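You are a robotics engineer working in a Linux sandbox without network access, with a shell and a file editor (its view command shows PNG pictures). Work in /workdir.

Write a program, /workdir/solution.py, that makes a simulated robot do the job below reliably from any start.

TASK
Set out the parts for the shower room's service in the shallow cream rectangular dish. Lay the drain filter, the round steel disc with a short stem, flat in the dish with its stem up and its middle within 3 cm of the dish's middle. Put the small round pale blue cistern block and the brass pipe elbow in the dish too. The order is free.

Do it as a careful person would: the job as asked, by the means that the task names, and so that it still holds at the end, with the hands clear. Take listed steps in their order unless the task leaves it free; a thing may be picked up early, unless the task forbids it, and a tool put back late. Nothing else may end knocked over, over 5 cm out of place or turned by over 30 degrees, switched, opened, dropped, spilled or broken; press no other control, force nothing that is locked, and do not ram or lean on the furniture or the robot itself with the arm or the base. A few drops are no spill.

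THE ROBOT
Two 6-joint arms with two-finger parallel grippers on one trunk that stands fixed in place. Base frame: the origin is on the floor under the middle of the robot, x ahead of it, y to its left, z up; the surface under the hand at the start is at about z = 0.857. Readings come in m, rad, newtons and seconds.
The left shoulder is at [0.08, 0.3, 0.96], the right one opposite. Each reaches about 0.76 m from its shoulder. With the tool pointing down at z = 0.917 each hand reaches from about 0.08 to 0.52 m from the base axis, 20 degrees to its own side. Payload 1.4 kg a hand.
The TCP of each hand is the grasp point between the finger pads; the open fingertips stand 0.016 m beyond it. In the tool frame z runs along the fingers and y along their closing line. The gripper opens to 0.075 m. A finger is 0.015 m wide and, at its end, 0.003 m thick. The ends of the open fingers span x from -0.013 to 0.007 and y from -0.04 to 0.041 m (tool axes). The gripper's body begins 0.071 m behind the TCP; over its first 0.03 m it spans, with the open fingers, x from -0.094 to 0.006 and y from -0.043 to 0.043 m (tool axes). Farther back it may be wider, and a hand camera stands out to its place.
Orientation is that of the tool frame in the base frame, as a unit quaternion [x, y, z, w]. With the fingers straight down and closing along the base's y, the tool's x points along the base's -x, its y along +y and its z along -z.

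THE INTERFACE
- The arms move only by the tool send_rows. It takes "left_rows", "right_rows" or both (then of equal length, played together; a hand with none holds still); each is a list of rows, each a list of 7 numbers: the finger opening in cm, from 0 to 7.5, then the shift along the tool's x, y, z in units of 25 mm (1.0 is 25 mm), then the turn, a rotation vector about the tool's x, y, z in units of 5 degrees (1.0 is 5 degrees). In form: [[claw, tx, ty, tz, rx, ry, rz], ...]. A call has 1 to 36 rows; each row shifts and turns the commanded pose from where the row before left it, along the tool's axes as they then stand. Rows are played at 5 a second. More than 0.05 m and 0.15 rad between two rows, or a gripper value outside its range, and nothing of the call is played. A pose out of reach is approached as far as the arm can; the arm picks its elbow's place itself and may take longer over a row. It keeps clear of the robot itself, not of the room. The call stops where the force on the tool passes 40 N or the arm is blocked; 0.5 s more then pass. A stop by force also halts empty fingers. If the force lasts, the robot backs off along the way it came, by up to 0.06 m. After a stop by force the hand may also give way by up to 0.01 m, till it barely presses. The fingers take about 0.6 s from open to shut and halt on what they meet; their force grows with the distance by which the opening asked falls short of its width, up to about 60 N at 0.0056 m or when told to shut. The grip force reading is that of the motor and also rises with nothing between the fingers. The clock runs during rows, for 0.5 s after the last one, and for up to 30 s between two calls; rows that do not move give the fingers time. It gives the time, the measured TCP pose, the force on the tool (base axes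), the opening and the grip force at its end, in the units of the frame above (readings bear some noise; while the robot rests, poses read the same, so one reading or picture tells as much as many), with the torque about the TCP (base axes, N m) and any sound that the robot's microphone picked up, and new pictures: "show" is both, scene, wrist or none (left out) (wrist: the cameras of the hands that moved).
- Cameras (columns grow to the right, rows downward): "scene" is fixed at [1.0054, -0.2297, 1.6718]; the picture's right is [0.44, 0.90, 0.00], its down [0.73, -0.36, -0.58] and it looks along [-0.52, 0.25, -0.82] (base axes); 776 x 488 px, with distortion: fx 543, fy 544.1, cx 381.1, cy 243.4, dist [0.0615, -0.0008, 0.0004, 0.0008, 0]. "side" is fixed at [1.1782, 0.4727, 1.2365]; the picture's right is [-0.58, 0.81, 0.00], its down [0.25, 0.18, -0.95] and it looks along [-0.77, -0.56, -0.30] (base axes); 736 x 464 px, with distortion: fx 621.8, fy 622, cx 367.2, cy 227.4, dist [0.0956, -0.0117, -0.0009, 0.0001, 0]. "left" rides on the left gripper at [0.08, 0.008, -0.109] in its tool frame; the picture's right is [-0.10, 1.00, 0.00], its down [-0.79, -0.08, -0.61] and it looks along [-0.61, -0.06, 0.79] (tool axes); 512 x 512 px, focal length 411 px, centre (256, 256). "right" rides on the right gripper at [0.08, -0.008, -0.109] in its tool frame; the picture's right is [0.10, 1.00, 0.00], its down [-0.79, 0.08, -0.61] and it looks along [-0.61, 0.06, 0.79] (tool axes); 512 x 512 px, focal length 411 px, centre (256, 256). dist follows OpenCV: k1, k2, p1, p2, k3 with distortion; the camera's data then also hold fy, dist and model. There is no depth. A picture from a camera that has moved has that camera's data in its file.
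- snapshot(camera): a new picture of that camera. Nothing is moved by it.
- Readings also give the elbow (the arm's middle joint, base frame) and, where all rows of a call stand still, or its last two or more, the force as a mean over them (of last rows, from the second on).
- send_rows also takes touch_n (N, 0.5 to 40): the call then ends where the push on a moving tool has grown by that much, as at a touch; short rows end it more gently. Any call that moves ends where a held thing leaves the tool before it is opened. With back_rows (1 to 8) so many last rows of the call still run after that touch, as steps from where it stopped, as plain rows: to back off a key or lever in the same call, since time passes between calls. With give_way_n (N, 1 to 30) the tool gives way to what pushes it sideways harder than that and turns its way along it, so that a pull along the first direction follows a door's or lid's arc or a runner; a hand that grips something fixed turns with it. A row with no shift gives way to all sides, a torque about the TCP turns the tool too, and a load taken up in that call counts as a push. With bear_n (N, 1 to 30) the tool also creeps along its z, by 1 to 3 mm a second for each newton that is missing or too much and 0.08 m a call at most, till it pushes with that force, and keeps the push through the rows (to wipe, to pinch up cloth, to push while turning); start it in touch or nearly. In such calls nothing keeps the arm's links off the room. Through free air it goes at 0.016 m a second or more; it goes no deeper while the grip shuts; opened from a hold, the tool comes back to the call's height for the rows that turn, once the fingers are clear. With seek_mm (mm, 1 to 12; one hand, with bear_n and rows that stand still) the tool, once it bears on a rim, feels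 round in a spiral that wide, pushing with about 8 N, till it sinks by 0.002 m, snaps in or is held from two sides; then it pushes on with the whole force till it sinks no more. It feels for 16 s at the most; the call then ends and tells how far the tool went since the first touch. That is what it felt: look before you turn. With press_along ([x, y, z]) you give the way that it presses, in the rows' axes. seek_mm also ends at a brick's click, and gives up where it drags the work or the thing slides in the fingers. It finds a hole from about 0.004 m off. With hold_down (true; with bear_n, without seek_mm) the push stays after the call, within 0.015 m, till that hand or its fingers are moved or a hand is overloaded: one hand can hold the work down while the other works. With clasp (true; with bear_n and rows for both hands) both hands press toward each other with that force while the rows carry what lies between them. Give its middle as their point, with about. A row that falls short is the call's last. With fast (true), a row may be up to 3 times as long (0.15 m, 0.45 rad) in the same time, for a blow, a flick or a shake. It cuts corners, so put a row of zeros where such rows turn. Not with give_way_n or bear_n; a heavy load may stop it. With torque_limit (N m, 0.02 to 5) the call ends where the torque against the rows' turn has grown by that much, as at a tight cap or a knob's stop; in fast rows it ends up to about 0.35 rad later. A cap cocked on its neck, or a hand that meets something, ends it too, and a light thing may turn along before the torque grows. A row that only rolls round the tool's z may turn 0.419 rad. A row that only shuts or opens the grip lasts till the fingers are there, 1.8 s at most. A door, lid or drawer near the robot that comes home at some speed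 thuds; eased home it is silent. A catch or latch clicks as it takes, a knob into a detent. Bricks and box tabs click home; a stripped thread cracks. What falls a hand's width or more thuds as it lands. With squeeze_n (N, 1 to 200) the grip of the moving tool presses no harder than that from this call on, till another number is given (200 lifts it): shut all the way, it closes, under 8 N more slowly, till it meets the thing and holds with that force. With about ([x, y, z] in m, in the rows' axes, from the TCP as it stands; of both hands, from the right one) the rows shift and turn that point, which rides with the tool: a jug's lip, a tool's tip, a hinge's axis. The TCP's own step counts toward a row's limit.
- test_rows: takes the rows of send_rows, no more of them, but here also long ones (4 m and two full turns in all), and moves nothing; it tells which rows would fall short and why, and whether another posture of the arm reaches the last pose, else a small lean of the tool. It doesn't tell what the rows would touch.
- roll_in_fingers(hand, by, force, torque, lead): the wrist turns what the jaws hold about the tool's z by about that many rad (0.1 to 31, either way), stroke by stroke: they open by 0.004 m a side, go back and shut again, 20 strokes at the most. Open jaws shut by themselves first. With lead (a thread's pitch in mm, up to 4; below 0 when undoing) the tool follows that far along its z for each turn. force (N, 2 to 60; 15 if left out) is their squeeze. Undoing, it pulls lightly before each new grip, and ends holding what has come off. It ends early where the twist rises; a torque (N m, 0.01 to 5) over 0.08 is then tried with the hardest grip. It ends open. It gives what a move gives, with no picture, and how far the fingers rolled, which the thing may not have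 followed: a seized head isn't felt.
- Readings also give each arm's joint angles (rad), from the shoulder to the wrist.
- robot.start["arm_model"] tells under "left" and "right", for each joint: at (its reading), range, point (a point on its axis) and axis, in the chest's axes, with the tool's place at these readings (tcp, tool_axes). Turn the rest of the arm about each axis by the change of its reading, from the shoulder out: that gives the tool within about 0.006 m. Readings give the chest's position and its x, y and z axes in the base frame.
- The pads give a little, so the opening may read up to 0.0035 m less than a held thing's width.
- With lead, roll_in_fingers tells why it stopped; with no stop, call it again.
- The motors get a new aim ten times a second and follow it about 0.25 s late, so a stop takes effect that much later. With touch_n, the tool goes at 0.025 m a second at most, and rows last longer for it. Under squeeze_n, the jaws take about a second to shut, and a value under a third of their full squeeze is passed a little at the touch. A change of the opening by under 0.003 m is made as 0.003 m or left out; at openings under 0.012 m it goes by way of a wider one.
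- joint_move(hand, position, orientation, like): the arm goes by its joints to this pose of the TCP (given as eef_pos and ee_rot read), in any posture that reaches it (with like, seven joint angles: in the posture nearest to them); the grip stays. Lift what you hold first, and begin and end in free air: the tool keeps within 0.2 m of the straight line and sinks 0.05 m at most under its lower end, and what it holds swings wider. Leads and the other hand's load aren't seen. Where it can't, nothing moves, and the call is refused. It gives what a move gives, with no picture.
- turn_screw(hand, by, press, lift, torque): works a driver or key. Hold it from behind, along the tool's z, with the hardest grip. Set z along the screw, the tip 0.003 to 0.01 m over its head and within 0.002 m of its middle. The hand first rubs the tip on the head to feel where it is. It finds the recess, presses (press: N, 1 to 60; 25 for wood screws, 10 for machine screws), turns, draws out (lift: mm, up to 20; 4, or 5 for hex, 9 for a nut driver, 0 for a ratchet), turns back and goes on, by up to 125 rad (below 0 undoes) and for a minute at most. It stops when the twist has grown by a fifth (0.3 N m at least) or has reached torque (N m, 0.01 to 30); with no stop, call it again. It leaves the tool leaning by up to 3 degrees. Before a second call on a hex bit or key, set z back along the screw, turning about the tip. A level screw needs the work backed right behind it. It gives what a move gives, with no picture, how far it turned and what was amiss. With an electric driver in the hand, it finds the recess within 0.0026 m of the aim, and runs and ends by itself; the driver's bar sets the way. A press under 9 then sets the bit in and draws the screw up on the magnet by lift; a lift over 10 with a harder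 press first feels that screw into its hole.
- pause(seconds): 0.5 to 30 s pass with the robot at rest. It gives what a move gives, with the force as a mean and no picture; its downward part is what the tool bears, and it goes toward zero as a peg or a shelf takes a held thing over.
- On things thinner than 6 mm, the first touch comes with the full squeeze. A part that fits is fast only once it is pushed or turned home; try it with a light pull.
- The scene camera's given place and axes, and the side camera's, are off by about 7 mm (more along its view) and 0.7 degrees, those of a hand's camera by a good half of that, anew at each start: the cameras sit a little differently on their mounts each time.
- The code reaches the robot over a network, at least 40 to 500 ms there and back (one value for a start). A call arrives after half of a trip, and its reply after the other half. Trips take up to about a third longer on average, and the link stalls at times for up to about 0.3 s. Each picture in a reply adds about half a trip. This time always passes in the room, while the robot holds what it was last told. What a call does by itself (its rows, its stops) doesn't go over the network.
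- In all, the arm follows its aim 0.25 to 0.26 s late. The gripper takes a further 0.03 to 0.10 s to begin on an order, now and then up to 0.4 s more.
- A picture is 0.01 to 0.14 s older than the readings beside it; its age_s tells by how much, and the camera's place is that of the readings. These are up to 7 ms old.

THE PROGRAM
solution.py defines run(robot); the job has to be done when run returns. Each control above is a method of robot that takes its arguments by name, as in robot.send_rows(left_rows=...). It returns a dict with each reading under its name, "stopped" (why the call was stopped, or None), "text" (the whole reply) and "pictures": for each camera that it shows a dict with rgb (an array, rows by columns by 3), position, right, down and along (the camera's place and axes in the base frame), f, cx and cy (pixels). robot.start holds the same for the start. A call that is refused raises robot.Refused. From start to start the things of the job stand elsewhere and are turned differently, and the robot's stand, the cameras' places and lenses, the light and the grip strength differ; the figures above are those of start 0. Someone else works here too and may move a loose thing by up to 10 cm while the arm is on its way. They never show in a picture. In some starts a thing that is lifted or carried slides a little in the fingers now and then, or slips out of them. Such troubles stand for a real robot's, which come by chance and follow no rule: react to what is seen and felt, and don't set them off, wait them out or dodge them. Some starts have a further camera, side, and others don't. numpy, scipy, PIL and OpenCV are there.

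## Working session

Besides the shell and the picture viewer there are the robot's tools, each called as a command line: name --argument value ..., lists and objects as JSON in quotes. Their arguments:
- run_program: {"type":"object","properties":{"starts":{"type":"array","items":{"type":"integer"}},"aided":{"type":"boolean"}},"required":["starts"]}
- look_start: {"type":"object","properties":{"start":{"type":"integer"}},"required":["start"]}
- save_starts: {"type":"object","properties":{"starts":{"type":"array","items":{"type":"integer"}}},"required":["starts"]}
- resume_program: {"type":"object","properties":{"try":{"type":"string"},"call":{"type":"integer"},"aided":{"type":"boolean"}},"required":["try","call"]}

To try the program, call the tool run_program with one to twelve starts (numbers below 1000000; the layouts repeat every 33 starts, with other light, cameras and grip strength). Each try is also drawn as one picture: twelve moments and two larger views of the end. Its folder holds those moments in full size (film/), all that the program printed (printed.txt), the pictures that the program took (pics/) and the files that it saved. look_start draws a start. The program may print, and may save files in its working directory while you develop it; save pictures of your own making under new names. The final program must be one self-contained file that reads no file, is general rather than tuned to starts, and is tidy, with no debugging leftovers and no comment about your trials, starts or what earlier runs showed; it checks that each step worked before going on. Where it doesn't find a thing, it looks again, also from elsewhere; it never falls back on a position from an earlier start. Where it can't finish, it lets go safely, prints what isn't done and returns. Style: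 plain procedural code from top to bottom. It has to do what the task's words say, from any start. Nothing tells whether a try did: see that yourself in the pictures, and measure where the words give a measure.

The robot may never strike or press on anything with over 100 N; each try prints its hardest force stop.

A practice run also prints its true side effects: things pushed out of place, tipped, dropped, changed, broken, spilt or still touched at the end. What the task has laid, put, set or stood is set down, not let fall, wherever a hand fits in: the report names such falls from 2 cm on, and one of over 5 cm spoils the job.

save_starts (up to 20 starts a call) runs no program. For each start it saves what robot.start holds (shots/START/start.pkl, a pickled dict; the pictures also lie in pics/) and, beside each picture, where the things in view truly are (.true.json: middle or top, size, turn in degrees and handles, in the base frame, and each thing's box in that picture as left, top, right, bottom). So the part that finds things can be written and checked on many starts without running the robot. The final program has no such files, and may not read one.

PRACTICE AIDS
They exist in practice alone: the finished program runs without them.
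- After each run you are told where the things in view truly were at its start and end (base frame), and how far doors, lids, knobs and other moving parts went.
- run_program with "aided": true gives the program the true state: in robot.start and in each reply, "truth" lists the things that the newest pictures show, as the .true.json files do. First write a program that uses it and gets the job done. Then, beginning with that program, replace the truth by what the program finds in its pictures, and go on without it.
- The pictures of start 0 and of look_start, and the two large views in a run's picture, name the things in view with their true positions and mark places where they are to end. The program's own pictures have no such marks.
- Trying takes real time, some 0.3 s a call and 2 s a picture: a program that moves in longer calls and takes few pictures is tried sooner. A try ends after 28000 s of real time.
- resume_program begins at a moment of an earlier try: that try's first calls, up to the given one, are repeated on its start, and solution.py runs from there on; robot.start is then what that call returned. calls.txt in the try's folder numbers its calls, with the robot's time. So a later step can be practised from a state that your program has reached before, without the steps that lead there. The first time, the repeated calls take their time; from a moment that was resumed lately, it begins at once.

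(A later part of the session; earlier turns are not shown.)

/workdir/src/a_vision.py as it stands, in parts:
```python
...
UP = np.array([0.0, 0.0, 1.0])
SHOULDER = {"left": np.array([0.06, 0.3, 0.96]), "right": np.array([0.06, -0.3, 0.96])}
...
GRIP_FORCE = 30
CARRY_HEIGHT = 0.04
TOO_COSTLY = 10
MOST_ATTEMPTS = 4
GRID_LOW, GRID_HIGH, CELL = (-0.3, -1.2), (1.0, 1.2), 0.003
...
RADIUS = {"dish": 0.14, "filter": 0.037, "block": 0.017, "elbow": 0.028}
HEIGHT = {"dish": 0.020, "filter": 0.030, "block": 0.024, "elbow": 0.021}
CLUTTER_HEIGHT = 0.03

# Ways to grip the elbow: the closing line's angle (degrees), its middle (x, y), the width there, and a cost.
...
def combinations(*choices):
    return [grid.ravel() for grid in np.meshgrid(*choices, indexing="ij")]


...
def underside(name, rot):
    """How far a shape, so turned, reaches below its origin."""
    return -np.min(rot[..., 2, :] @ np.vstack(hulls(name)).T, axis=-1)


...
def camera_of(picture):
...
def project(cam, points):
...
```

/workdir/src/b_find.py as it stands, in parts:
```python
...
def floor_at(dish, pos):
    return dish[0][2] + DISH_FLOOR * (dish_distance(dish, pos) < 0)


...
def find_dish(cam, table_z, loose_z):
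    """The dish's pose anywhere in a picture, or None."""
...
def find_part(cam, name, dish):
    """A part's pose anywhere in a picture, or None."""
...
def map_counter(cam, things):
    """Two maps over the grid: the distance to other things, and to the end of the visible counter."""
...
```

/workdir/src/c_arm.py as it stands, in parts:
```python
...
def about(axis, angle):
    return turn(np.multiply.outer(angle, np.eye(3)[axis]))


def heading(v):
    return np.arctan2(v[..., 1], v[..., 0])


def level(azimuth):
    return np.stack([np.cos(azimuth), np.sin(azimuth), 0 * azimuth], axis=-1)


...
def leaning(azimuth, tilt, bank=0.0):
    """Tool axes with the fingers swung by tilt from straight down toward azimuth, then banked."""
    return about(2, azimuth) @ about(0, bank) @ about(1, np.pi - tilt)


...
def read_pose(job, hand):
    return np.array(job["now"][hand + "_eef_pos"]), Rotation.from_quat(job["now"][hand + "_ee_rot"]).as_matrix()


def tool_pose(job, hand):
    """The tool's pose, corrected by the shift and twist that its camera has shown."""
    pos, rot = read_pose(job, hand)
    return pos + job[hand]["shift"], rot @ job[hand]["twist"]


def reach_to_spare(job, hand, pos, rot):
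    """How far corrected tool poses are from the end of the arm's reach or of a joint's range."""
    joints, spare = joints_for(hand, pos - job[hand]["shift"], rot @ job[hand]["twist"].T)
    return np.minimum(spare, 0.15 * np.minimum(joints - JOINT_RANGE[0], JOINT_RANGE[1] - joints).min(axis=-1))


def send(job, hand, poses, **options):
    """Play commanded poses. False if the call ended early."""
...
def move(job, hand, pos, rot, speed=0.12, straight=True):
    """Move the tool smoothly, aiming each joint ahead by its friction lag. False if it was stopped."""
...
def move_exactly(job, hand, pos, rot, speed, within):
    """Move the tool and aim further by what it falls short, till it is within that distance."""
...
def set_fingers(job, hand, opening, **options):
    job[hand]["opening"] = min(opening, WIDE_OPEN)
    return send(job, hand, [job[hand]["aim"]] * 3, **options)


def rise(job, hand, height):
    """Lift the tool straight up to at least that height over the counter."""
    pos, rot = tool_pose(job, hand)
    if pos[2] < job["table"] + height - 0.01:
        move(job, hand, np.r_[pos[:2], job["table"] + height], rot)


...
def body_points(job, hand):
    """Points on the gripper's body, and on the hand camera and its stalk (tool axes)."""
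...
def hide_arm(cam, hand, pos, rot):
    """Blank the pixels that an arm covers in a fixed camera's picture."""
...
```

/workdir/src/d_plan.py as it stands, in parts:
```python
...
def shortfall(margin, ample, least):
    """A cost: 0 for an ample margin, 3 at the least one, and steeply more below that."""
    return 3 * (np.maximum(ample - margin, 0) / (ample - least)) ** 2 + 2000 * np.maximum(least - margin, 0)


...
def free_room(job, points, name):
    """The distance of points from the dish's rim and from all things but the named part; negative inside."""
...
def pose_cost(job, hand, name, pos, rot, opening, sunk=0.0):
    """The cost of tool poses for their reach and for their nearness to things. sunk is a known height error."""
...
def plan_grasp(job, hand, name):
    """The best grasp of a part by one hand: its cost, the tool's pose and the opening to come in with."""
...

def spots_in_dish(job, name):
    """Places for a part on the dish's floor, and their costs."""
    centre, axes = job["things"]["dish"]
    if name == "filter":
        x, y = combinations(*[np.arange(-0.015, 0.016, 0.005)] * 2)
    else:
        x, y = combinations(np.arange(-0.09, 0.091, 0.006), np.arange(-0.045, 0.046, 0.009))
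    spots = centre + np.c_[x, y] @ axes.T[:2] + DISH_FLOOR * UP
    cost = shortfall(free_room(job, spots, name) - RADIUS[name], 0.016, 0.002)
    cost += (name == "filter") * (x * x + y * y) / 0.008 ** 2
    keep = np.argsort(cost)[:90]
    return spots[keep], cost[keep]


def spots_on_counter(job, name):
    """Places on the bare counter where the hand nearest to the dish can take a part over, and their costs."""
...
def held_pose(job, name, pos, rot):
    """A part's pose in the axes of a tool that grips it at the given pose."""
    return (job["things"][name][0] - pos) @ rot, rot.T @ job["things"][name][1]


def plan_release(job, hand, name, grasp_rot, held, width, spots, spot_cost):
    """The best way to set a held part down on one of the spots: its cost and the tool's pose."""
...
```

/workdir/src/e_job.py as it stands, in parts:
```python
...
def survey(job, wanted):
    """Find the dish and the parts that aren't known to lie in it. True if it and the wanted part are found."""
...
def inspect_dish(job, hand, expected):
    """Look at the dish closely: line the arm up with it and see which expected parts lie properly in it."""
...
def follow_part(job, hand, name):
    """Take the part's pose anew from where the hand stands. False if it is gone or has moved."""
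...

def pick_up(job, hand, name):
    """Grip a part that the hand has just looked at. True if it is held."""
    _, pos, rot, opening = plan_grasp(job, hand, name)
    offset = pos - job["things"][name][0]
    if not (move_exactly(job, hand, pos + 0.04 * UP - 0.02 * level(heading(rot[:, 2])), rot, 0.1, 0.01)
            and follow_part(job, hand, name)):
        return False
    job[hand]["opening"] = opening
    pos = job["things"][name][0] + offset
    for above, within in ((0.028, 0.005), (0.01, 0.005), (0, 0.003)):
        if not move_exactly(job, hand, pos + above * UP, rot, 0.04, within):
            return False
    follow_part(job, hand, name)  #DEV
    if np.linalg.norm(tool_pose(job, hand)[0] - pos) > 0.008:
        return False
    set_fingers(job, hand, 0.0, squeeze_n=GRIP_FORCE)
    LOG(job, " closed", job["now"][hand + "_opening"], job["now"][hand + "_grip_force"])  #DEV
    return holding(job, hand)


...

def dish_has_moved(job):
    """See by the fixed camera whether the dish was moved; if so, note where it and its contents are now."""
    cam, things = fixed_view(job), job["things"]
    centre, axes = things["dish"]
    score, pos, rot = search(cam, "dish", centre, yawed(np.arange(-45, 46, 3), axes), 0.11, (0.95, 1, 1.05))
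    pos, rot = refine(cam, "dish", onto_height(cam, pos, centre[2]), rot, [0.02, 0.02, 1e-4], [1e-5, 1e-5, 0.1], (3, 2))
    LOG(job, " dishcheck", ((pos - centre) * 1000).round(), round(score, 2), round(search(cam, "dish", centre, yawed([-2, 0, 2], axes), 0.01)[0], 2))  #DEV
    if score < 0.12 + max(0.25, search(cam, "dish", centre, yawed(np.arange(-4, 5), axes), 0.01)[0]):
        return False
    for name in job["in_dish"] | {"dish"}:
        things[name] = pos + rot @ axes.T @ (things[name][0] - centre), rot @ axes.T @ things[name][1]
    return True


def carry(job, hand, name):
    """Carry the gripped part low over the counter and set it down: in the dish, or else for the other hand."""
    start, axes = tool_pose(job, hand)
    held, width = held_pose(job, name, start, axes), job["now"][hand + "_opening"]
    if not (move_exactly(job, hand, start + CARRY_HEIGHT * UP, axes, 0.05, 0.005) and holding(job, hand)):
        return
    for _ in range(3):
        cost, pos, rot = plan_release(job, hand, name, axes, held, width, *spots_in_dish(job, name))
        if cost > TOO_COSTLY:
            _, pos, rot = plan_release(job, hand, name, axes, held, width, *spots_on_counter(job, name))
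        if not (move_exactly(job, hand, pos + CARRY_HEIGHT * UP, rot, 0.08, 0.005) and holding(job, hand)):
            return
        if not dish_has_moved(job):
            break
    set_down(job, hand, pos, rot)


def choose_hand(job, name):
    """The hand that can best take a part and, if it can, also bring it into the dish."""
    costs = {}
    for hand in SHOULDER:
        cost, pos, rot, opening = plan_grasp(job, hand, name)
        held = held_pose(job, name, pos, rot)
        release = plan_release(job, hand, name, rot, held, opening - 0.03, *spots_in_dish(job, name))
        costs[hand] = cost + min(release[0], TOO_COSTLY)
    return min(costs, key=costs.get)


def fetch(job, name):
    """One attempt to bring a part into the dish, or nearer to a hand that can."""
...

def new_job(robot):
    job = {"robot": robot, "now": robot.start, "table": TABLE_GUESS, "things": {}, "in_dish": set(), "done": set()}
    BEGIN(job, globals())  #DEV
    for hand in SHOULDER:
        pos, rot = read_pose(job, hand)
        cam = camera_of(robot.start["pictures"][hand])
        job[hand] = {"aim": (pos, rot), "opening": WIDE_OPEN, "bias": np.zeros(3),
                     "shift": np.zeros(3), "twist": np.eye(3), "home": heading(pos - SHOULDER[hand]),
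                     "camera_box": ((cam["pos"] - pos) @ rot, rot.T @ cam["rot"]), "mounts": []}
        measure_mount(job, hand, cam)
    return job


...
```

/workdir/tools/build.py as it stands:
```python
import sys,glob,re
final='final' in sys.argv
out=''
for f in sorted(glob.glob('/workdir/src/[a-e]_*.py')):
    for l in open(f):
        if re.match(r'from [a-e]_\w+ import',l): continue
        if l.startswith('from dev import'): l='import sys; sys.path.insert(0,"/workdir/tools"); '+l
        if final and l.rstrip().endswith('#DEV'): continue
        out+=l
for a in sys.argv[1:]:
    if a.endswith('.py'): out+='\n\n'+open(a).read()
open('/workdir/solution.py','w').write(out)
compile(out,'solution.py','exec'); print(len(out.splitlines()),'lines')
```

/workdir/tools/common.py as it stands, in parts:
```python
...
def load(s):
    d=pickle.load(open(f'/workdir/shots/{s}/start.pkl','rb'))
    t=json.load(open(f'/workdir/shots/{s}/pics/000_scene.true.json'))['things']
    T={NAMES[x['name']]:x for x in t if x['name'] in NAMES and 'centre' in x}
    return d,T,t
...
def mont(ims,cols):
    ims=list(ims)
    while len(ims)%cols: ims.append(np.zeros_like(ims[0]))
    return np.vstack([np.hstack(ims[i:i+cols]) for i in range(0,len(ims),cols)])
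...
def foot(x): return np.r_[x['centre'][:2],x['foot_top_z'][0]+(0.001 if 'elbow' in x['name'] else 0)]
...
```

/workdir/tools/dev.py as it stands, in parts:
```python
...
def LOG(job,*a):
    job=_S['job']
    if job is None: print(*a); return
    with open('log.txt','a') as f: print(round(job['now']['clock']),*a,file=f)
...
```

View /workdir/view/a.png

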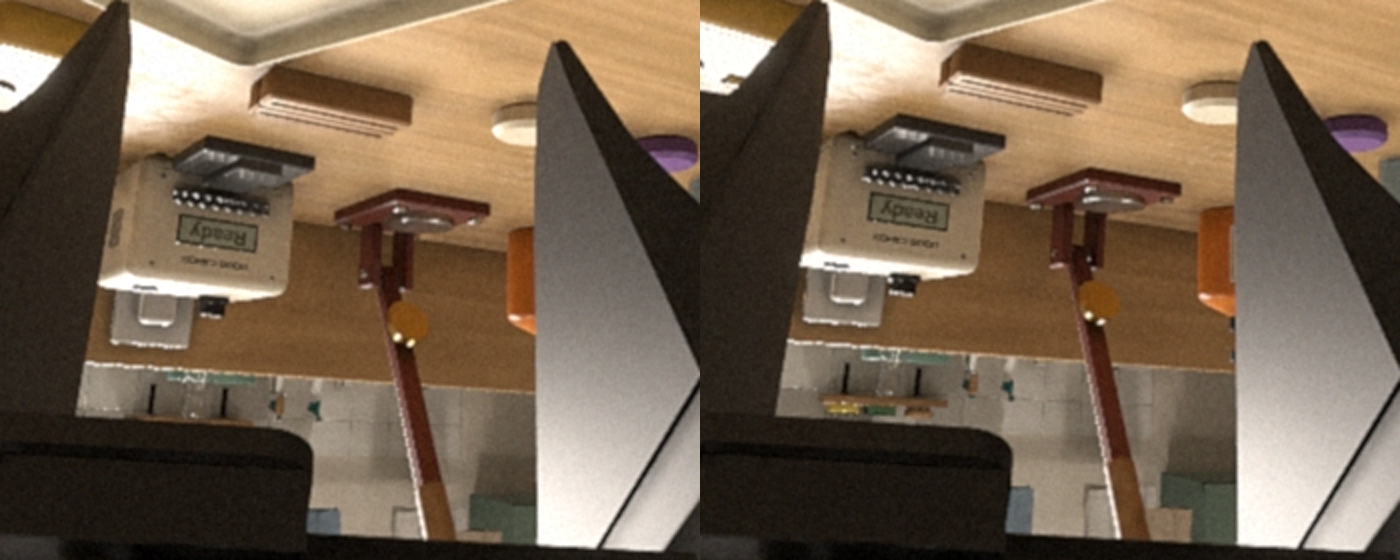

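```bash
cd /workdir && export OMP_NUM_THREADS=1 OPENBLAS_NUM_THREADS=1 && python3 - <<'E'
import re
p='src/d_plan.py'; s=open(p).read()
s=s.replace('''def spots_in_dish(job, name):''','''def plan_drag(job, hand, name):
    """The best way to draw a part nearer, with the shut fingertips on its top: cost, the tool's pose and the pull."""
    pos, rot = job["things"][name]
    top = np.r_[(pos + rot @ CROWN[name])[:2], pos[2] + underside(name, -rot)]
    outward = heading(pos - SHOULDER[hand])
    aside = np.radians(np.arange(-60, 61, 10))
    pulls = -DRAG_LENGTH * level(outward + aside)
    room = np.min([free_room(job, pos + share * pulls, name) for share in (0.5, 1)], axis=0) - RADIUS[name]
    pull = pulls[np.argmin(shortfall(room, 0.03, 0.005) + 3 * aside ** 2)]
    swing, tilt, roll, beyond = combinations(np.radians(np.arange(-32, 33, 8)), np.radians(np.arange(42, 79, 2)),
                                             np.radians(np.arange(-90, 91, 15)), np.arange(-0.008, 0.009, 0.004))
    axes = leaning(outward + swing, tilt) @ about(2, roll)
    corners = np.array(combinations([-0.006, 0.007], [-0.003, 0.003], [0.016]))
    places = top + np.outer(beyond, level(outward)) - axes @ [0.004, 0, 0.016]
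    places[:, 2] = top[2] - (axes[:, 2] @ corners).min(axis=1)
    sunk = floor_at(job["things"]["dish"], pos) + underside(name, rot) - pos[2]
    cost = np.max([pose_cost(job, hand, name, places + share * pull, axes, 0 * tilt, sunk) for share in (0, 0.5, 1)], axis=0)
    cost += ((0.008 - beyond) / 0.005) ** 2 + 0.5 * roll ** 2 + swing ** 2
    best = np.argmin(cost)
    LOG(job, " drag", hand, name, "cost", cost[best].round(1), np.degrees([swing[best], tilt[best], roll[best]]).round(), "beyond", beyond[best].round(3), "pull", pull.round(3), "spare", reach_to_spare(job, hand, places[best], axes[best]).round(3), "body", ((places[best] + body_points(job, hand) @ axes[best].T)[:, 2].min() + sunk - job["table"]).round(3), "dist", np.linalg.norm((pos - SHOULDER[hand])[:2]).round(3))  #DEV
    return cost[best], places[best], axes[best], pull


def spots_in_dish(job, name):''')
open(p,'w').write(s)
p='src/a_vision.py'; s=open(p).read()
s=s.replace('''TOO_COSTLY = 10
''','''DRAG_LENGTH = 0.06
TOO_COSTLY = 10
''')
s=s.replace('''CLUTTER_HEIGHT = 0.03
''','''CROWN = {"filter": (0, 0, 0.029), "block": (0, 0, 0), "elbow": (-0.009, -0.009, 0)}
GRIP_WIDTH = {"filter": (0.006, 0.018), "block": (0.018, 0.04), "elbow": (0.012, 0.064)}
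CLUTTER_HEIGHT = 0.03
''')
open(p,'w').write(s)
E
cat > /tmp/d.py <<'E'
import sys,time; sys.path[:0]=['src','tools']
import e_job as V, common as C, cv2, numpy as np, types
for s in (9,18,7,8):
    d,T,_=C.load(s)
    robot=types.SimpleNamespace(start=d)
    V.BEGIN=lambda *a:None
    job=V.new_job(robot)
    cam=V.camera_of(d['pictures']['scene'])
    for h in V.SHOULDER: V.hide_arm(cam,h,*V.read_pose(job,h))
    dish=V.find_dish(cam,0.857,0.01)
    cam['pos']+=C.foot(T['dish'])-dish[0]; dish=(C.foot(T['dish']),dish[1])
    th={'dish':dish}
    for n in V.PARTS: th[n]=V.find_part(cam,n,dish)
    job['clutter'],job['bare']=V.map_counter(cam,{k:v for k,v in th.items() if v})
    th={'dish':dish,'block':(np.array(T['block']['centre']),np.eye(3)),'filter':(dish[0]+[0,0,.0045],np.eye(3))}
    job['things']=th; job['table']=dish[0][2]
    print(s,{n:(np.round(T[n]['centre'][:2],2).tolist()) for n in T},T['dish']['yaw'])
    for h in V.SHOULDER:
        t=time.time(); V.plan_grasp(job,h,'block'); V.plan_drag(job,h,'block'); print(time.time()-t)
E
python3 /tmp/d.py
```

```text
9 {'filter': [0.63, 0.54], 'block': [0.75, 0.03], 'dish': [0.61, 0.21], 'elbow': [0.67, -0.08]} 109.0
 grasp left block cost 105.7 az -8.0 tilt 58.0 hi 0.006 sh 0.006 open 0.068 grip 7 spare -0.027
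 drag left block cost 1.0 [ 0. 70. 60.] beyond 0.008 pull [-0.056  0.022  0.   ] spare 0.015 body 0.017 dist 0.741
1.9450550079345703
 grasp right block cost 151.6 az 0.0 tilt 58.0 hi 0.006 sh 0.006 open 0.068 grip 8 spare -0.046
 drag right block cost 2.6 [ 16.  74. -60.] beyond 0.004 pull [-0.054 -0.026 -0.   ] spare 0.013 body 0.011 dist 0.761
1.5051705837249756
18 {'filter': [0.65, 0.28], 'block': [0.79, -0.03], 'dish': [0.6, 0.06], 'elbow': [0.62, -0.13]} -9.0
 grasp left block cost 288.2 az -8.0 tilt 58.0 hi 0.006 sh 0.006 open 0.068 grip 7 spare -0.084
 drag left block cost 38.0 [ 16.  74. -90.] beyond -0.008 pull [-0.035  0.049  0.   ] spare -0.004 body 0.005 dist 0.799
1.8575644493103027
 grasp right block cost 198.2 az 0.0 tilt 58.0 hi 0.006 sh 0.006 open 0.068 grip 8 spare -0.06
 drag right block cost 7.1 [-8. 72. 90.] beyond 0.004 pull [-0.052 -0.03  -0.   ] spare 0.002 body 0.008 dist 0.777
1.76401686668396
7 {'filter': [0.52, 0.3], 'block': [0.76, -0.2], 'dish': [0.65, 0.01], 'elbow': [0.62, -0.18]} 160.0
 grasp left block cost 573.1 az 0.0 tilt 58.0 hi 0.006 sh 0.006 open 0.05 grip 8 spare -0.147
 drag left block cost 224.6 [-16.  76.  90.] beyond -0.008 pull [-0.049  0.035  0.   ] spare -0.066 body 0.002 dist 0.863
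1.86320161819458
 grasp right block cost 17.0 az 0.0 tilt 58.0 hi 0.006 sh 0.006 open 0.068 grip 8 spare 0.004
 drag right block cost 0.3 [  0.  64. -45.] beyond 0.008 pull [-0.059 -0.009 -0.   ] spare 0.024 body 0.023 dist 0.711
1.7865879535675049
8 {'filter': [0.58, 0.24], 'block': [0.76, -0.18], 'dish': [0.66, -0.0], 'elbow': [0.55, -0.21]} 14.0
 grasp left block cost 525.3 az 0.0 tilt 58.0 hi 0.006 sh 0.006 open 0.068 grip 8 spare -0.133
 drag left block cost 177.8 [-16.  76.  90.] beyond -0.008 pull [-0.049  0.034  0.   ] spare -0.052 body 0.002 dist 0.849
1.9021451473236084
 grasp right block cost 13.7 az 0.0 tilt 56.0 hi 0.006 sh 0.006 open 0.068 grip 8 spare -0.001
 drag right block cost 0.3 [  0.  64. -45.] beyond 0.008 pull [-0.059 -0.01  -0.   ] spare 0.026 body 0.023 dist 0.71
1.9035770893096924
```

```bash
cd /workdir && export OMP_NUM_THREADS=1 OPENBLAS_NUM_THREADS=1 && python3 - <<'E'
p='src/e_job.py'; s=open(p).read()
a=s.index('def pick_up'); b=s.index('def dish_has_moved')
s=s[:a]+'''def hover(job, hand, name, pos, rot):
    """Stop short of a tool pose at a part and look once more: the place as that look corrects it, or None."""
    offset = pos - job["things"][name][0]
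    arrived = move_exactly(job, hand, pos + 0.04 * UP - 0.02 * level(heading(rot[:, 2])), rot, 0.1, 0.01)
    return job["things"][name][0] + offset if arrived and follow_part(job, hand, name) else None


def pick_up(job, hand, name, pos, rot, opening):
    """Grip a part by a planned grasp. True if it is held."""
    pos = hover(job, hand, name, pos, rot)
    if pos is None:
        return False
    job[hand]["opening"] = opening
    for above, within in ((0.028, 0.005), (0.01, 0.005), (0, 0.003)):
        if not move_exactly(job, hand, pos + above * UP, rot, 0.04, within):
            return False
    if np.linalg.norm(tool_pose(job, hand)[0] - pos) > 0.008:
        return False
    set_fingers(job, hand, 0.0, squeeze_n=GRIP_FORCE)
    LOG(job, " closed", job["now"][hand + "_opening"], job["now"][hand + "_grip_force"])  #DEV
    return holding(job, hand, name)


def holding(job, hand, name):
    narrowest, widest = GRIP_WIDTH[name]
    return narrowest < job["now"][hand + "_opening"] < widest and "left the tool" not in str(job["now"]["stopped"])


def let_go(job, hand):
    """Open the fingers a little and lift them clear."""
    if job[hand]["opening"] == 0 and job["now"][hand + "_opening"] > 0.003:
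        set_fingers(job, hand, job["now"][hand + "_opening"] + 0.014)
    rise(job, hand, 0.09)


def touch_down(job, hand, pos, rot):
    """Lower the tool to the given pose, and on until it, or what it holds, rests on something."""
    if not move(job, hand, pos + 0.003 * UP, rot, 0.04):
        return
    for _ in range(6):
        before, (aim, axes) = tool_pose(job, hand)[0], job[hand]["aim"]
        sent = send(job, hand, [(aim - 0.002 * UP, axes), (aim - 0.004 * UP, axes)])
        LOG(job, "   down", ((tool_pose(job, hand)[0] - pos) * 1000).round(1), job["now"][hand + "_contact_force"])  #DEV
        if not sent or before[2] - tool_pose(job, hand)[0][2] < 0.0016:
            break


def drag_nearer(job, hand, name, pos, rot, pull):
    """Draw a part over the counter by a planned drag."""
    job[hand]["opening"] = 0.0
    pos = hover(job, hand, name, pos, rot)
    if pos is not None and move_exactly(job, hand, pos + 0.015 * UP, rot, 0.04, 0.003):
        touch_down(job, hand, pos, rot)
        job["robot"].snapshot(camera="scene"); follow_part(job, hand, name)  #DEV
        job[hand]["bias"] = job[hand]["bias"] - DRAG_PRESS * UP
        move(job, hand, tool_pose(job, hand)[0] + pull, rot, 0.025)
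        LOG(job, "   dragged", ((tool_pose(job, hand)[0] - pos - pull) * 1000).round(1))  #DEV
        job["robot"].snapshot(camera="scene"); job["robot"].snapshot(camera=hand)  #DEV


'''+s[b:]
a=s.index('def carry'); b=s.index('def choose_hand')
s=s[:a]+'''def carry(job, hand, name):
    """Carry the gripped part low over the counter and set it down: in the dish, or else for the other hand."""
    start, axes = tool_pose(job, hand)
    held, width = held_pose(job, name, start, axes), job["now"][hand + "_opening"]
    arrived = move_exactly(job, hand, start + CARRY_HEIGHT * UP, axes, 0.05, 0.005)
    for _ in range(3):
        if not (arrived and holding(job, hand, name)):
            break
        cost, pos, rot = plan_release(job, hand, name, axes, held, width, *spots_in_dish(job, name))
        if cost > TOO_COSTLY:
            _, pos, rot = plan_release(job, hand, name, axes, held, width, *spots_on_counter(job, name))
        arrived = move_exactly(job, hand, pos + CARRY_HEIGHT * UP, rot, 0.08, 0.005)
        if arrived and holding(job, hand, name) and not dish_has_moved(job):
            touch_down(job, hand, pos, rot)
            return
    if holding(job, hand, name) and move(job, hand, start + CARRY_HEIGHT * UP, axes, 0.05):
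        touch_down(job, hand, start, axes)


'''+s[b:]
a=s.index('    cost, pos, rot, opening = plan_grasp(job, hand, name)\n    if cost > TOO_COSTLY:'); b=s.index('def new_job')
s=s[:a]+'''    cost, *grasp = plan_grasp(job, hand, name)
    drag_cost, *drag = plan_drag(job, hand, name) if cost > TOO_COSTLY else [np.inf]
    gripped = False
    if drag_cost < min(cost, 2 * TOO_COSTLY):
        drag_nearer(job, hand, name, *drag)
    elif cost < 2 * TOO_COSTLY:
        gripped = pick_up(job, hand, name, *grasp)
    if gripped:
        carry(job, hand, name)
    let_go(job, hand)
    if gripped:
        inspect_dish(job, hand, job["in_dish"] | {name})


'''+s[b:]
open(p,'w').write(s)
E
cat > /tmp/exp_drag.py <<'E'
def run(robot):
    job = new_job(robot)
    for _ in range(3):
        if "block" not in job["done"] and survey(job, "block"):
            fetch(job, "block")
    END(job)
E
python3 tools/build.py /tmp/exp_drag.py
```

```text
1168 lines
```

run_program --starts '[9,18]' --aided true

```text
start 9: the program crashed; ended at 45 s after 17 calls; force stops 0; side effects: none; picture: runs/009_start9/film.png
truly, at the start (base frame, m): drain hair trap middle [0.633, 0.54, 0.884], turned -165.0 degrees; cream welcome tray top [0.612, 0.21, 0.873], turned 109.0 degrees; cistern block middle [0.748, 0.026, 0.881], turned -81.0 degrees; cream welcome tray middle [0.612, 0.21, 0.879], turned 109.0 degrees; brass elbow middle [0.673, -0.078, 0.88], turned -101.0 degrees; sewing things drawer middle [0.692, -0.34, 0.693], slid to 0.0 (shut 0.0, open 0.304)
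truly, at the end (base frame, m): drain hair trap middle [0.633, 0.54, 0.884], turned -165.0 degrees; cream welcome tray top [0.612, 0.21, 0.873], turned 109.0 degrees; cistern block middle [0.748, 0.026, 0.881], turned -81.0 degrees; cream welcome tray middle [0.612, 0.21, 0.879], turned 109.0 degrees; brass elbow middle [0.673, -0.078, 0.88], turned -101.0 degrees; rechargeable cell middle [0.815, -0.056, 0.88], turned -87.0 degrees; cell tester middle [0.865, 0.056, 0.882], turned -97.0 degrees; cell test key middle [0.877, 0.039, 0.898], slid to -0.0 (shut 0.0, open 0.003); rechargeable cell middle [0.817, -0.088, 0.88], turned -88.0 degrees; cell tray middle [0.856, -0.085, 0.878], turned -86.0 degrees; rechargeable cell middle [0.892, -0.046, 0.88], turned -82.0 degrees; rechargeable cell middle [0.82, -0.125, 0.88], turned -89.0 degrees; rechargeable cell middle [0.895, -0.083, 0.88], turned -83.0 degrees; rechargeable cell middle [0.897, -0.117, 0.88], turned -89.0 degrees; card stand middle [0.82, 0.233, 0.88], turned 94.0 degrees; flat key middle [0.85, -0.203, 0.873], turned 114.0 degrees
truly, parts that move: sewing things drawer slides from 0 (shut) to 304 (open) mm: 0 at the start, 0 to 0 on the way, 0 at the end; spare soaps drawer slides from 0 (shut) to 304 (open) mm: 0 at the start, 0 to 0 on the way, 0 at the end; cell test key slides from 0 (shut) to 3 (open) mm: -0 at the start, -0 to -0 on the way, -0 at the end
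Traceback (most recent call last):
  File "solution.py", line 1167, in run
    fetch(job, "block")
    ~~~~~^^^^^^^^^^^^^^
  File "solution.py", line 1121, in fetch
    drag_nearer(job, hand, name, *drag)
    ~~~~~~~~~~~^^^^^^^^^^^^^^^^^^^^^^^^
  File "solution.py", line 1061, in drag_nearer
    job[hand]["bias"] = job[hand]["bias"] - DRAG_PRESS * UP
                                            ^^^^^^^^^^
NameError: name 'DRAG_PRESS' is not defined

start 18: the program crashed; ended at 33 s after 17 calls; force stops 0; side effects: loo block is still touched; picture: runs/009_start18/film.png
truly, at the start (base frame, m): drain hair trap middle [0.654, 0.281, 0.875], turned -145.0 degrees; cream welcome tray top [0.603, 0.062, 0.865], turned -9.0 degrees; cistern block middle [0.788, -0.029, 0.872], turned 21.0 degrees; cream welcome tray middle [0.603, 0.062, 0.87], turned -9.0 degrees; brass elbow middle [0.615, -0.131, 0.871], turned 168.0 degrees; spare soaps drawer middle [0.69, 0.115, 0.685], slid to 0.0 (shut 0.0, open 0.304); sewing things drawer middle [0.718, -0.466, 0.685], slid to 0.0 (shut 0.0, open 0.304); plain soap round middle [0.812, 0.352, 0.869], turned 93.0 degrees; plain soap round middle [0.818, 0.232, 0.869], turned 93.0 degrees; plain soap round middle [0.83, 0.292, 0.869], turned 93.0 degrees
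truly, at the end (base frame, m): drain hair trap middle [0.654, 0.281, 0.875], turned -145.0 degrees; cream welcome tray top [0.603, 0.062, 0.865], turned -9.0 degrees; cistern block middle [0.789, -0.028, 0.872], turned 21.0 degrees; cream welcome tray middle [0.603, 0.062, 0.87], turned -9.0 degrees; brass elbow middle [0.615, -0.131, 0.871], turned 168.0 degrees; cell tester middle [0.903, -0.075, 0.873], turned -98.0 degrees; cell test key middle [0.914, -0.092, 0.889], slid to -0.0 (shut 0.0, open 0.003); rechargeable cell middle [0.849, -0.186, 0.871], turned -89.0 degrees; card stand middle [0.863, 0.104, 0.871], turned 93.0 degrees; rechargeable cell middle [0.85, -0.217, 0.871], turned -89.0 degrees; rechargeable cell middle [0.926, -0.178, 0.871], turned -83.0 degrees; cell tray middle [0.889, -0.215, 0.869], turned -87.0 degrees; rechargeable cell middle [0.852, -0.254, 0.871], turned -91.0 degrees; rechargeable cell middle [0.928, -0.215, 0.871], turned -85.0 degrees; spare soaps drawer middle [0.69, 0.115, 0.685], slid to 0.0 (shut 0.0, open 0.304); plain soap round middle [0.818, 0.232, 0.869], turned 93.0 degrees
truly, parts that move: spare soaps drawer slides from 0 (shut) to 304 (open) mm: 0 at the start, 0 to 0 on the way, 0 at the end; sewing things drawer slides from 0 (shut) to 304 (open) mm: 0 at the start, 0 to 0 on the way, 0 at the end; cell test key slides from 0 (shut) to 3 (open) mm: -0 at the start, -0 to -0 on the way, -0 at the end
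Traceback (most recent call last):
  File "solution.py", line 1167, in run
    fetch(job, "block")
    ~~~~~^^^^^^^^^^^^^^
  File "solution.py", line 1121, in fetch
    drag_nearer(job, hand, name, *drag)
    ~~~~~~~~~~~^^^^^^^^^^^^^^^^^^^^^^^^
  File "solution.py", line 1061, in drag_nearer
    job[hand]["bias"] = job[hand]["bias"] - DRAG_PRESS * UP
                                            ^^^^^^^^^^
NameError: name 'DRAG_PRESS' is not defined
```

```bash
cd /workdir && sed -i 's/^DRAG_LENGTH = 0.06/DRAG_LENGTH = 0.06\nDRAG_PRESS = 0.006/' src/a_vision.py && cat >> tools/build.py <<'E'
import symtable,builtins
top=symtable.symtable(out,'s','exec'); known={s.get_name() for s in top.get_symbols() if s.is_assigned() or s.is_imported()}
ok=known|set(dir(builtins))|(set() if final else {'LOG','SHOW','NOTE','BEGIN','END'}); used=set()
def walk(t):
    for s in t.get_symbols():
        if s.is_global() and s.is_referenced():
            used.add(s.get_name())
            if s.get_name() not in ok: print('UNDEFINED',s.get_name(),'in',t.get_name())
    for c in t.get_children(): walk(c)
walk(top); print('unused:',known-used-{'run'})
E
python3 tools/build.py /tmp/exp_drag.py; cat runs/009_start18/log.txt | tail -22; tail -12 runs/009_start9/log.txt
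```

```text
1169 lines
unused: set()
6   see 0 filter [0.677 0.288 0.863] 0.73
6   see 1 elbow [ 0.633 -0.122  0.874] 0.68
6   see 2 block [ 0.806 -0.022  0.875] 0.86
6  grasp left block cost 335.7 az 0.0 tilt 58.0 hi 0.006 sh 0.006 open 0.068 grip 8 spare -0.096
6  release left block cost 0.2 spot [ 0.036 -0.018  0.004] swing 0.0 nod -3.0 spare 0.131
6  grasp right block cost 280.1 az -8.0 tilt 58.0 hi 0.006 sh 0.006 open 0.068 grip 7 spare -0.082
6  release right block cost 0.2 spot [ 0.042 -0.027  0.004] swing 0.0 nod -3.0 spare 0.038
6 fetch block right
15   see 3 dish [0.593 0.056 0.871] 0.74
15  dish right shift [36.3 11.9 -5.9] twist [-1.1  0.7  0.8]
19   see 4 block [ 0.814 -0.021  0.876] 0.73
19  grasp right block cost 161.4 az 0.0 tilt 58.0 hi 0.006 sh 0.006 open 0.068 grip 8 spare -0.049
19  drag right block cost 3.2 [  8.  74. -60.] beyond 0.004 pull [-0.052 -0.03  -0.   ] spare 0.01 body 0.011 dist 0.804
26    move right [ 0.786 -0.033  0.938] [-0.2 -1.   0.7] [0. 0. 0.]
26   see 5 block [ 0.821 -0.032  0.879] 0.79
26  follow block [  6.4 -10.7   3. ]
29    move right [ 0.81  -0.034  0.916] [-0.3  0.1  1.9] [ 0.1  0.7 -0.5]
31    down [-0.9 -1.5 -4.7] [-12.1, -4.2, 1.9]
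32    down [ 0.2 -1.2 -4.7] [1.8, 1.2, 2.1]
32   see 6 block [ 0.819 -0.031  0.878] 0.54
32  follow block [-1.3  0.6 -0.3]
25  dish left shift [16.2  4.8 -9.8] twist [ 0.1  2.8 -0. ]
30   see 4 block [0.764 0.026 0.882] 0.81
30  grasp left block cost 90.9 az 0.0 tilt 58.0 hi 0.006 sh 0.006 open 0.068 grip 8 spare -0.019
30  drag left block cost 0.7 [ 0. 70. 60.] beyond 0.008 pull [-0.056  0.022  0.   ] spare 0.017 body 0.017 dist 0.755
37    move left [0.738 0.032 0.945] [1.8 0.6 4. ] [0. 0. 0.]
37   see 5 block [0.761 0.033 0.887] 0.82
37  follow block [-3.1  7.1  5.8]
39    move left [0.754 0.032 0.926] [-1.   0.9  0.4] [-1.2 -0.4 -2.8]
42    down [-0.1 -0.1 -0.9] [-8.2, 3.7, 0.6]
43    down [ 1.4 -0.7  0.7] [-0.2, -0.1, 1.8]
43   see 6 block [0.761 0.032 0.887] 0.62
43  follow block [ 0.4 -1.  -0.3]
```

run_program --starts '[9,18]' --aided true

```text
start 9: the program ran to its end; ended at 131 s after 55 calls; force stops 0; side effects: none; picture: runs/010_start9/film.png
truly, at the start (base frame, m): drain hair trap middle [0.633, 0.54, 0.884], turned -165.0 degrees; cream welcome tray top [0.612, 0.21, 0.873], turned 109.0 degrees; cistern block middle [0.748, 0.026, 0.881], turned -81.0 degrees; cream welcome tray middle [0.612, 0.21, 0.879], turned 109.0 degrees; brass elbow middle [0.673, -0.078, 0.88], turned -101.0 degrees; sewing things drawer middle [0.692, -0.34, 0.693], slid to 0.0 (shut 0.0, open 0.304)
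truly, at the end (base frame, m): drain hair trap middle [0.633, 0.54, 0.884], turned -165.0 degrees; cream welcome tray top [0.612, 0.21, 0.873], turned 109.0 degrees; cistern block middle [0.646, 0.149, 0.885], turned -81.0 degrees; cream welcome tray middle [0.612, 0.21, 0.879], turned 109.0 degrees; brass elbow middle [0.673, -0.078, 0.88], turned -101.0 degrees; plain soap round middle [0.772, 0.36, 0.878], turned 94.0 degrees; card stand middle [0.82, 0.233, 0.88], turned 94.0 degrees; spare soaps drawer middle [0.647, 0.24, 0.693], slid to 0.0 (shut 0.0, open 0.304); torch switch middle [0.626, -0.536, 0.914], slid to -0.0 (shut 0.0, open 0.003); plain soap round middle [0.782, 0.421, 0.878], turned 94.0 degrees; wind-up torch middle [0.656, -0.522, 0.892], turned -66.0 degrees; plain soap round middle [0.762, 0.48, 0.878], turned 94.0 degrees
truly, parts that move: sewing things drawer slides from 0 (shut) to 304 (open) mm: 0 at the start, 0 to 0 on the way, 0 at the end; spare soaps drawer slides from 0 (shut) to 304 (open) mm: 0 at the start, 0 to 0 on the way, 0 at the end; cell test key slides from 0 (shut) to 3 (open) mm: -0 at the start, -0 to -0 on the way, -0 at the end; torch switch slides from 0 (shut) to 3 (open) mm: -0 at the start, -0 to -0 on the way, -0 at the end

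start 18: the program ran to its end; ended at 122 s after 61 calls; force stops 0; side effects: none; picture: runs/010_start18/film.png
truly, at the start (base frame, m): drain hair trap middle [0.654, 0.281, 0.875], turned -145.0 degrees; cream welcome tray top [0.603, 0.062, 0.865], turned -9.0 degrees; cistern block middle [0.788, -0.029, 0.872], turned 21.0 degrees; cream welcome tray middle [0.603, 0.062, 0.87], turned -9.0 degrees; brass elbow middle [0.615, -0.131, 0.871], turned 168.0 degrees; spare soaps drawer middle [0.69, 0.115, 0.685], slid to 0.0 (shut 0.0, open 0.304); sewing things drawer middle [0.718, -0.466, 0.685], slid to 0.0 (shut 0.0, open 0.304); plain soap round middle [0.812, 0.352, 0.869], turned 93.0 degrees; plain soap round middle [0.818, 0.232, 0.869], turned 93.0 degrees; plain soap round middle [0.83, 0.292, 0.869], turned 93.0 degrees
truly, at the end (base frame, m): drain hair trap middle [0.654, 0.281, 0.875], turned -145.0 degrees; cream welcome tray top [0.603, 0.062, 0.865], turned -9.0 degrees; cistern block middle [0.79, -0.027, 0.872], turned 21.0 degrees; cream welcome tray middle [0.603, 0.062, 0.87], turned -9.0 degrees; brass elbow middle [0.615, -0.131, 0.871], turned 168.0 degrees; rechargeable cell middle [0.849, -0.186, 0.871], turned -89.0 degrees; cell tester middle [0.903, -0.075, 0.873], turned -98.0 degrees; rechargeable cell middle [0.85, -0.217, 0.871], turned -89.0 degrees; cell test key middle [0.914, -0.092, 0.889], slid to -0.0 (shut 0.0, open 0.003); rechargeable cell middle [0.852, -0.254, 0.871], turned -91.0 degrees; cell tray middle [0.889, -0.215, 0.869], turned -87.0 degrees; rechargeable cell middle [0.926, -0.178, 0.871], turned -83.0 degrees; card stand middle [0.863, 0.104, 0.871], turned 93.0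 degrees; rechargeable cell middle [0.928, -0.215, 0.871], turned -85.0 degrees; spare soaps drawer middle [0.69, 0.115, 0.685], slid to 0.0 (shut 0.0, open 0.304); plain soap round middle [0.818, 0.232, 0.869], turned 93.0 degrees
truly, parts that move: spare soaps drawer slides from 0 (shut) to 304 (open) mm: 0 at the start, 0 to 0 on the way, 0 at the end; sewing things drawer slides from 0 (shut) to 304 (open) mm: 0 at the start, 0 to 0 on the way, 0 at the end; cell test key slides from 0 (shut) to 3 (open) mm: -0 at the start, -0 to -0 on the way, -0 at the end
```

```bash
cd /workdir && for s in 9 18; do grep -e drag -e "see.*block" -e down -e closed -e STOP runs/010_start$s/log.txt; echo; done; ls runs/010_start18/pics | grep png | tr '\n' ' '; ls runs/010_start9/pics | grep png | tr '\n' ' '
```

```text
9   see 2 block [0.764 0.026 0.877] 0.78
32   see 4 block [0.764 0.025 0.882] 0.8
32  drag left block cost 0.7 [ 0. 70. 60.] beyond 0.008 pull [-0.056  0.022  0.   ] spare 0.017 body 0.017 dist 0.755
40   see 5 block [0.761 0.033 0.888] 0.81
45    down [-1.3 -1.1 -1.9] [-7.9, 3.9, 1.0]
46    down [-0.3 -1.9 -2. ] [-2.8, 1.4, 2.2]
46   see 6 block [0.761 0.029 0.887] 0.6
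51    dragged [ 2.5 -5.6 -1.9]
62   see 9 block [0.715 0.043 0.877] 0.78
84   see 11 block [0.716 0.044 0.881] 0.81
88   see 12 block [0.714 0.042 0.883] 0.75
105  closed 0.033 28.7
121    down [0.3 1.  2.7] [0.3, 0.1, 1.5]
122    down [0.6 0.7 2. ] [-0.4, -0.7, 1.7]
128   see 14 block [0.664 0.151 0.879] 0.77

6   see 2 block [ 0.806 -0.021  0.875] 0.86
20   see 4 block [ 0.814 -0.02   0.872] 0.76
20  drag right block cost 1.9 [  8.  72. -60.] beyond 0.004 pull [-0.052 -0.03  -0.   ] spare 0.013 body 0.014 dist 0.804
28   see 5 block [ 0.822 -0.034  0.876] 0.79
33    down [-0.8  0.3 -2. ] [0.0, 0.3, 1.4]
34    down [-0.7  0.5 -6.8] [1.1, 0.2, 1.8]
36    down [ -0.9   0.8 -11.9] [-0.3, 1.1, 1.2]
37    down [ -0.2   1.2 -13.3] [-6.2, -2.8, 2.2]
37   see 6 block [ 0.82  -0.034  0.876] 0.55
41    dragged [ -0.2   1.4 -27.6]
49   see 9 block [ 0.807 -0.021  0.875] 0.87
62   see 11 block [ 0.813 -0.022  0.871] 0.72
62  drag right block cost 2.3 [  8.  72. -60.] beyond 0.004 pull [-0.052 -0.03  -0.   ] spare 0.011 body 0.014 dist 0.803
70   see 12 block [ 0.822 -0.034  0.876] 0.72
75    down [-0.2  0.7 -0.1] [0.9, 1.0, 2.5]
75   see 13 block [ 0.821 -0.033  0.875] 0.64
79    dragged [ -0.8   0.7 -15.6]
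87   see 16 block [ 0.807 -0.021  0.875] 0.86
101   see 18 block [ 0.813 -0.022  0.871] 0.67
101  drag right block cost 2.4 [  8.  72. -60.] beyond 0.004 pull [-0.052 -0.03  -0.   ] spare 0.01 body 0.014 dist 0.803
109   see 19 block [ 0.822 -0.035  0.876] 0.77
114    down [-0.3  0.3 -5.6] [-4.0, -0.7, 1.2]
115    down [ 0.1  0.4 -6. ] [-2.4, -1.4, 2.1]
115   see 20 block [ 0.821 -0.035  0.876] 0.56
119    dragged [ -0.6   0.9 -20.9]

000_left.png 000_right.png 000_scene.png 000_side.png 006_scene.png 009_right.png 011_right.png 014_right.png 022_scene.png 023_right.png 025_scene.png 026_right.png 031_scene.png 034_right.png 036_right.png 039_right.png 043_scene.png 044_right.png 046_scene.png 047_right.png 052_scene.png 055_right.png 057_right.png 060_right.png 066_scene.png 067_right.png 069_scene.png 070_right.png 072_scene.png 000_left.png 000_right.png 000_scene.png 000_side.png 006_scene.png 009_left.png 011_left.png 014_left.png 020_scene.png 021_left.png 023_scene.png 024_left.png 029_scene.png 032_left.png 034_left.png 037_left.png 058_scene.png 066_left.png 067_scene.png 
```

```bash
cd /workdir && export OMP_NUM_THREADS=1 && cat > /tmp/v.py <<'E'
import sys; sys.path[:0]=['src','tools']
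import e_job as V, common as C, cv2, numpy as np
ims=[]
for r,sc,w,P in (('010_start9','020','021_left',[.72,.03,.9]),('010_start18','022','023_right',[.76,-.04,.9]),('010_start18','043','044_right',[.76,-.04,.9])):
    c=C.pic(V,f'runs/{r}/pics/{sc}_scene'); u=V.project(c,np.array(P)).astype(int)
    ims.append(cv2.resize(c['rgb'][u[1]-80:u[1]+45,u[0]-62:u[0]+63,::-1],(512,512),interpolation=cv2.INTER_CUBIC))
for r,w in (('010_start9','021_left'),('010_start18','023_right'),('010_start18','044_right')):
    ims.append(cv2.imread(f'runs/{r}/pics/{w}.png'))
cv2.imwrite('view/a.png',C.mont(ims,3))
E
python3 /tmp/v.py
```

```text
(no output)
```

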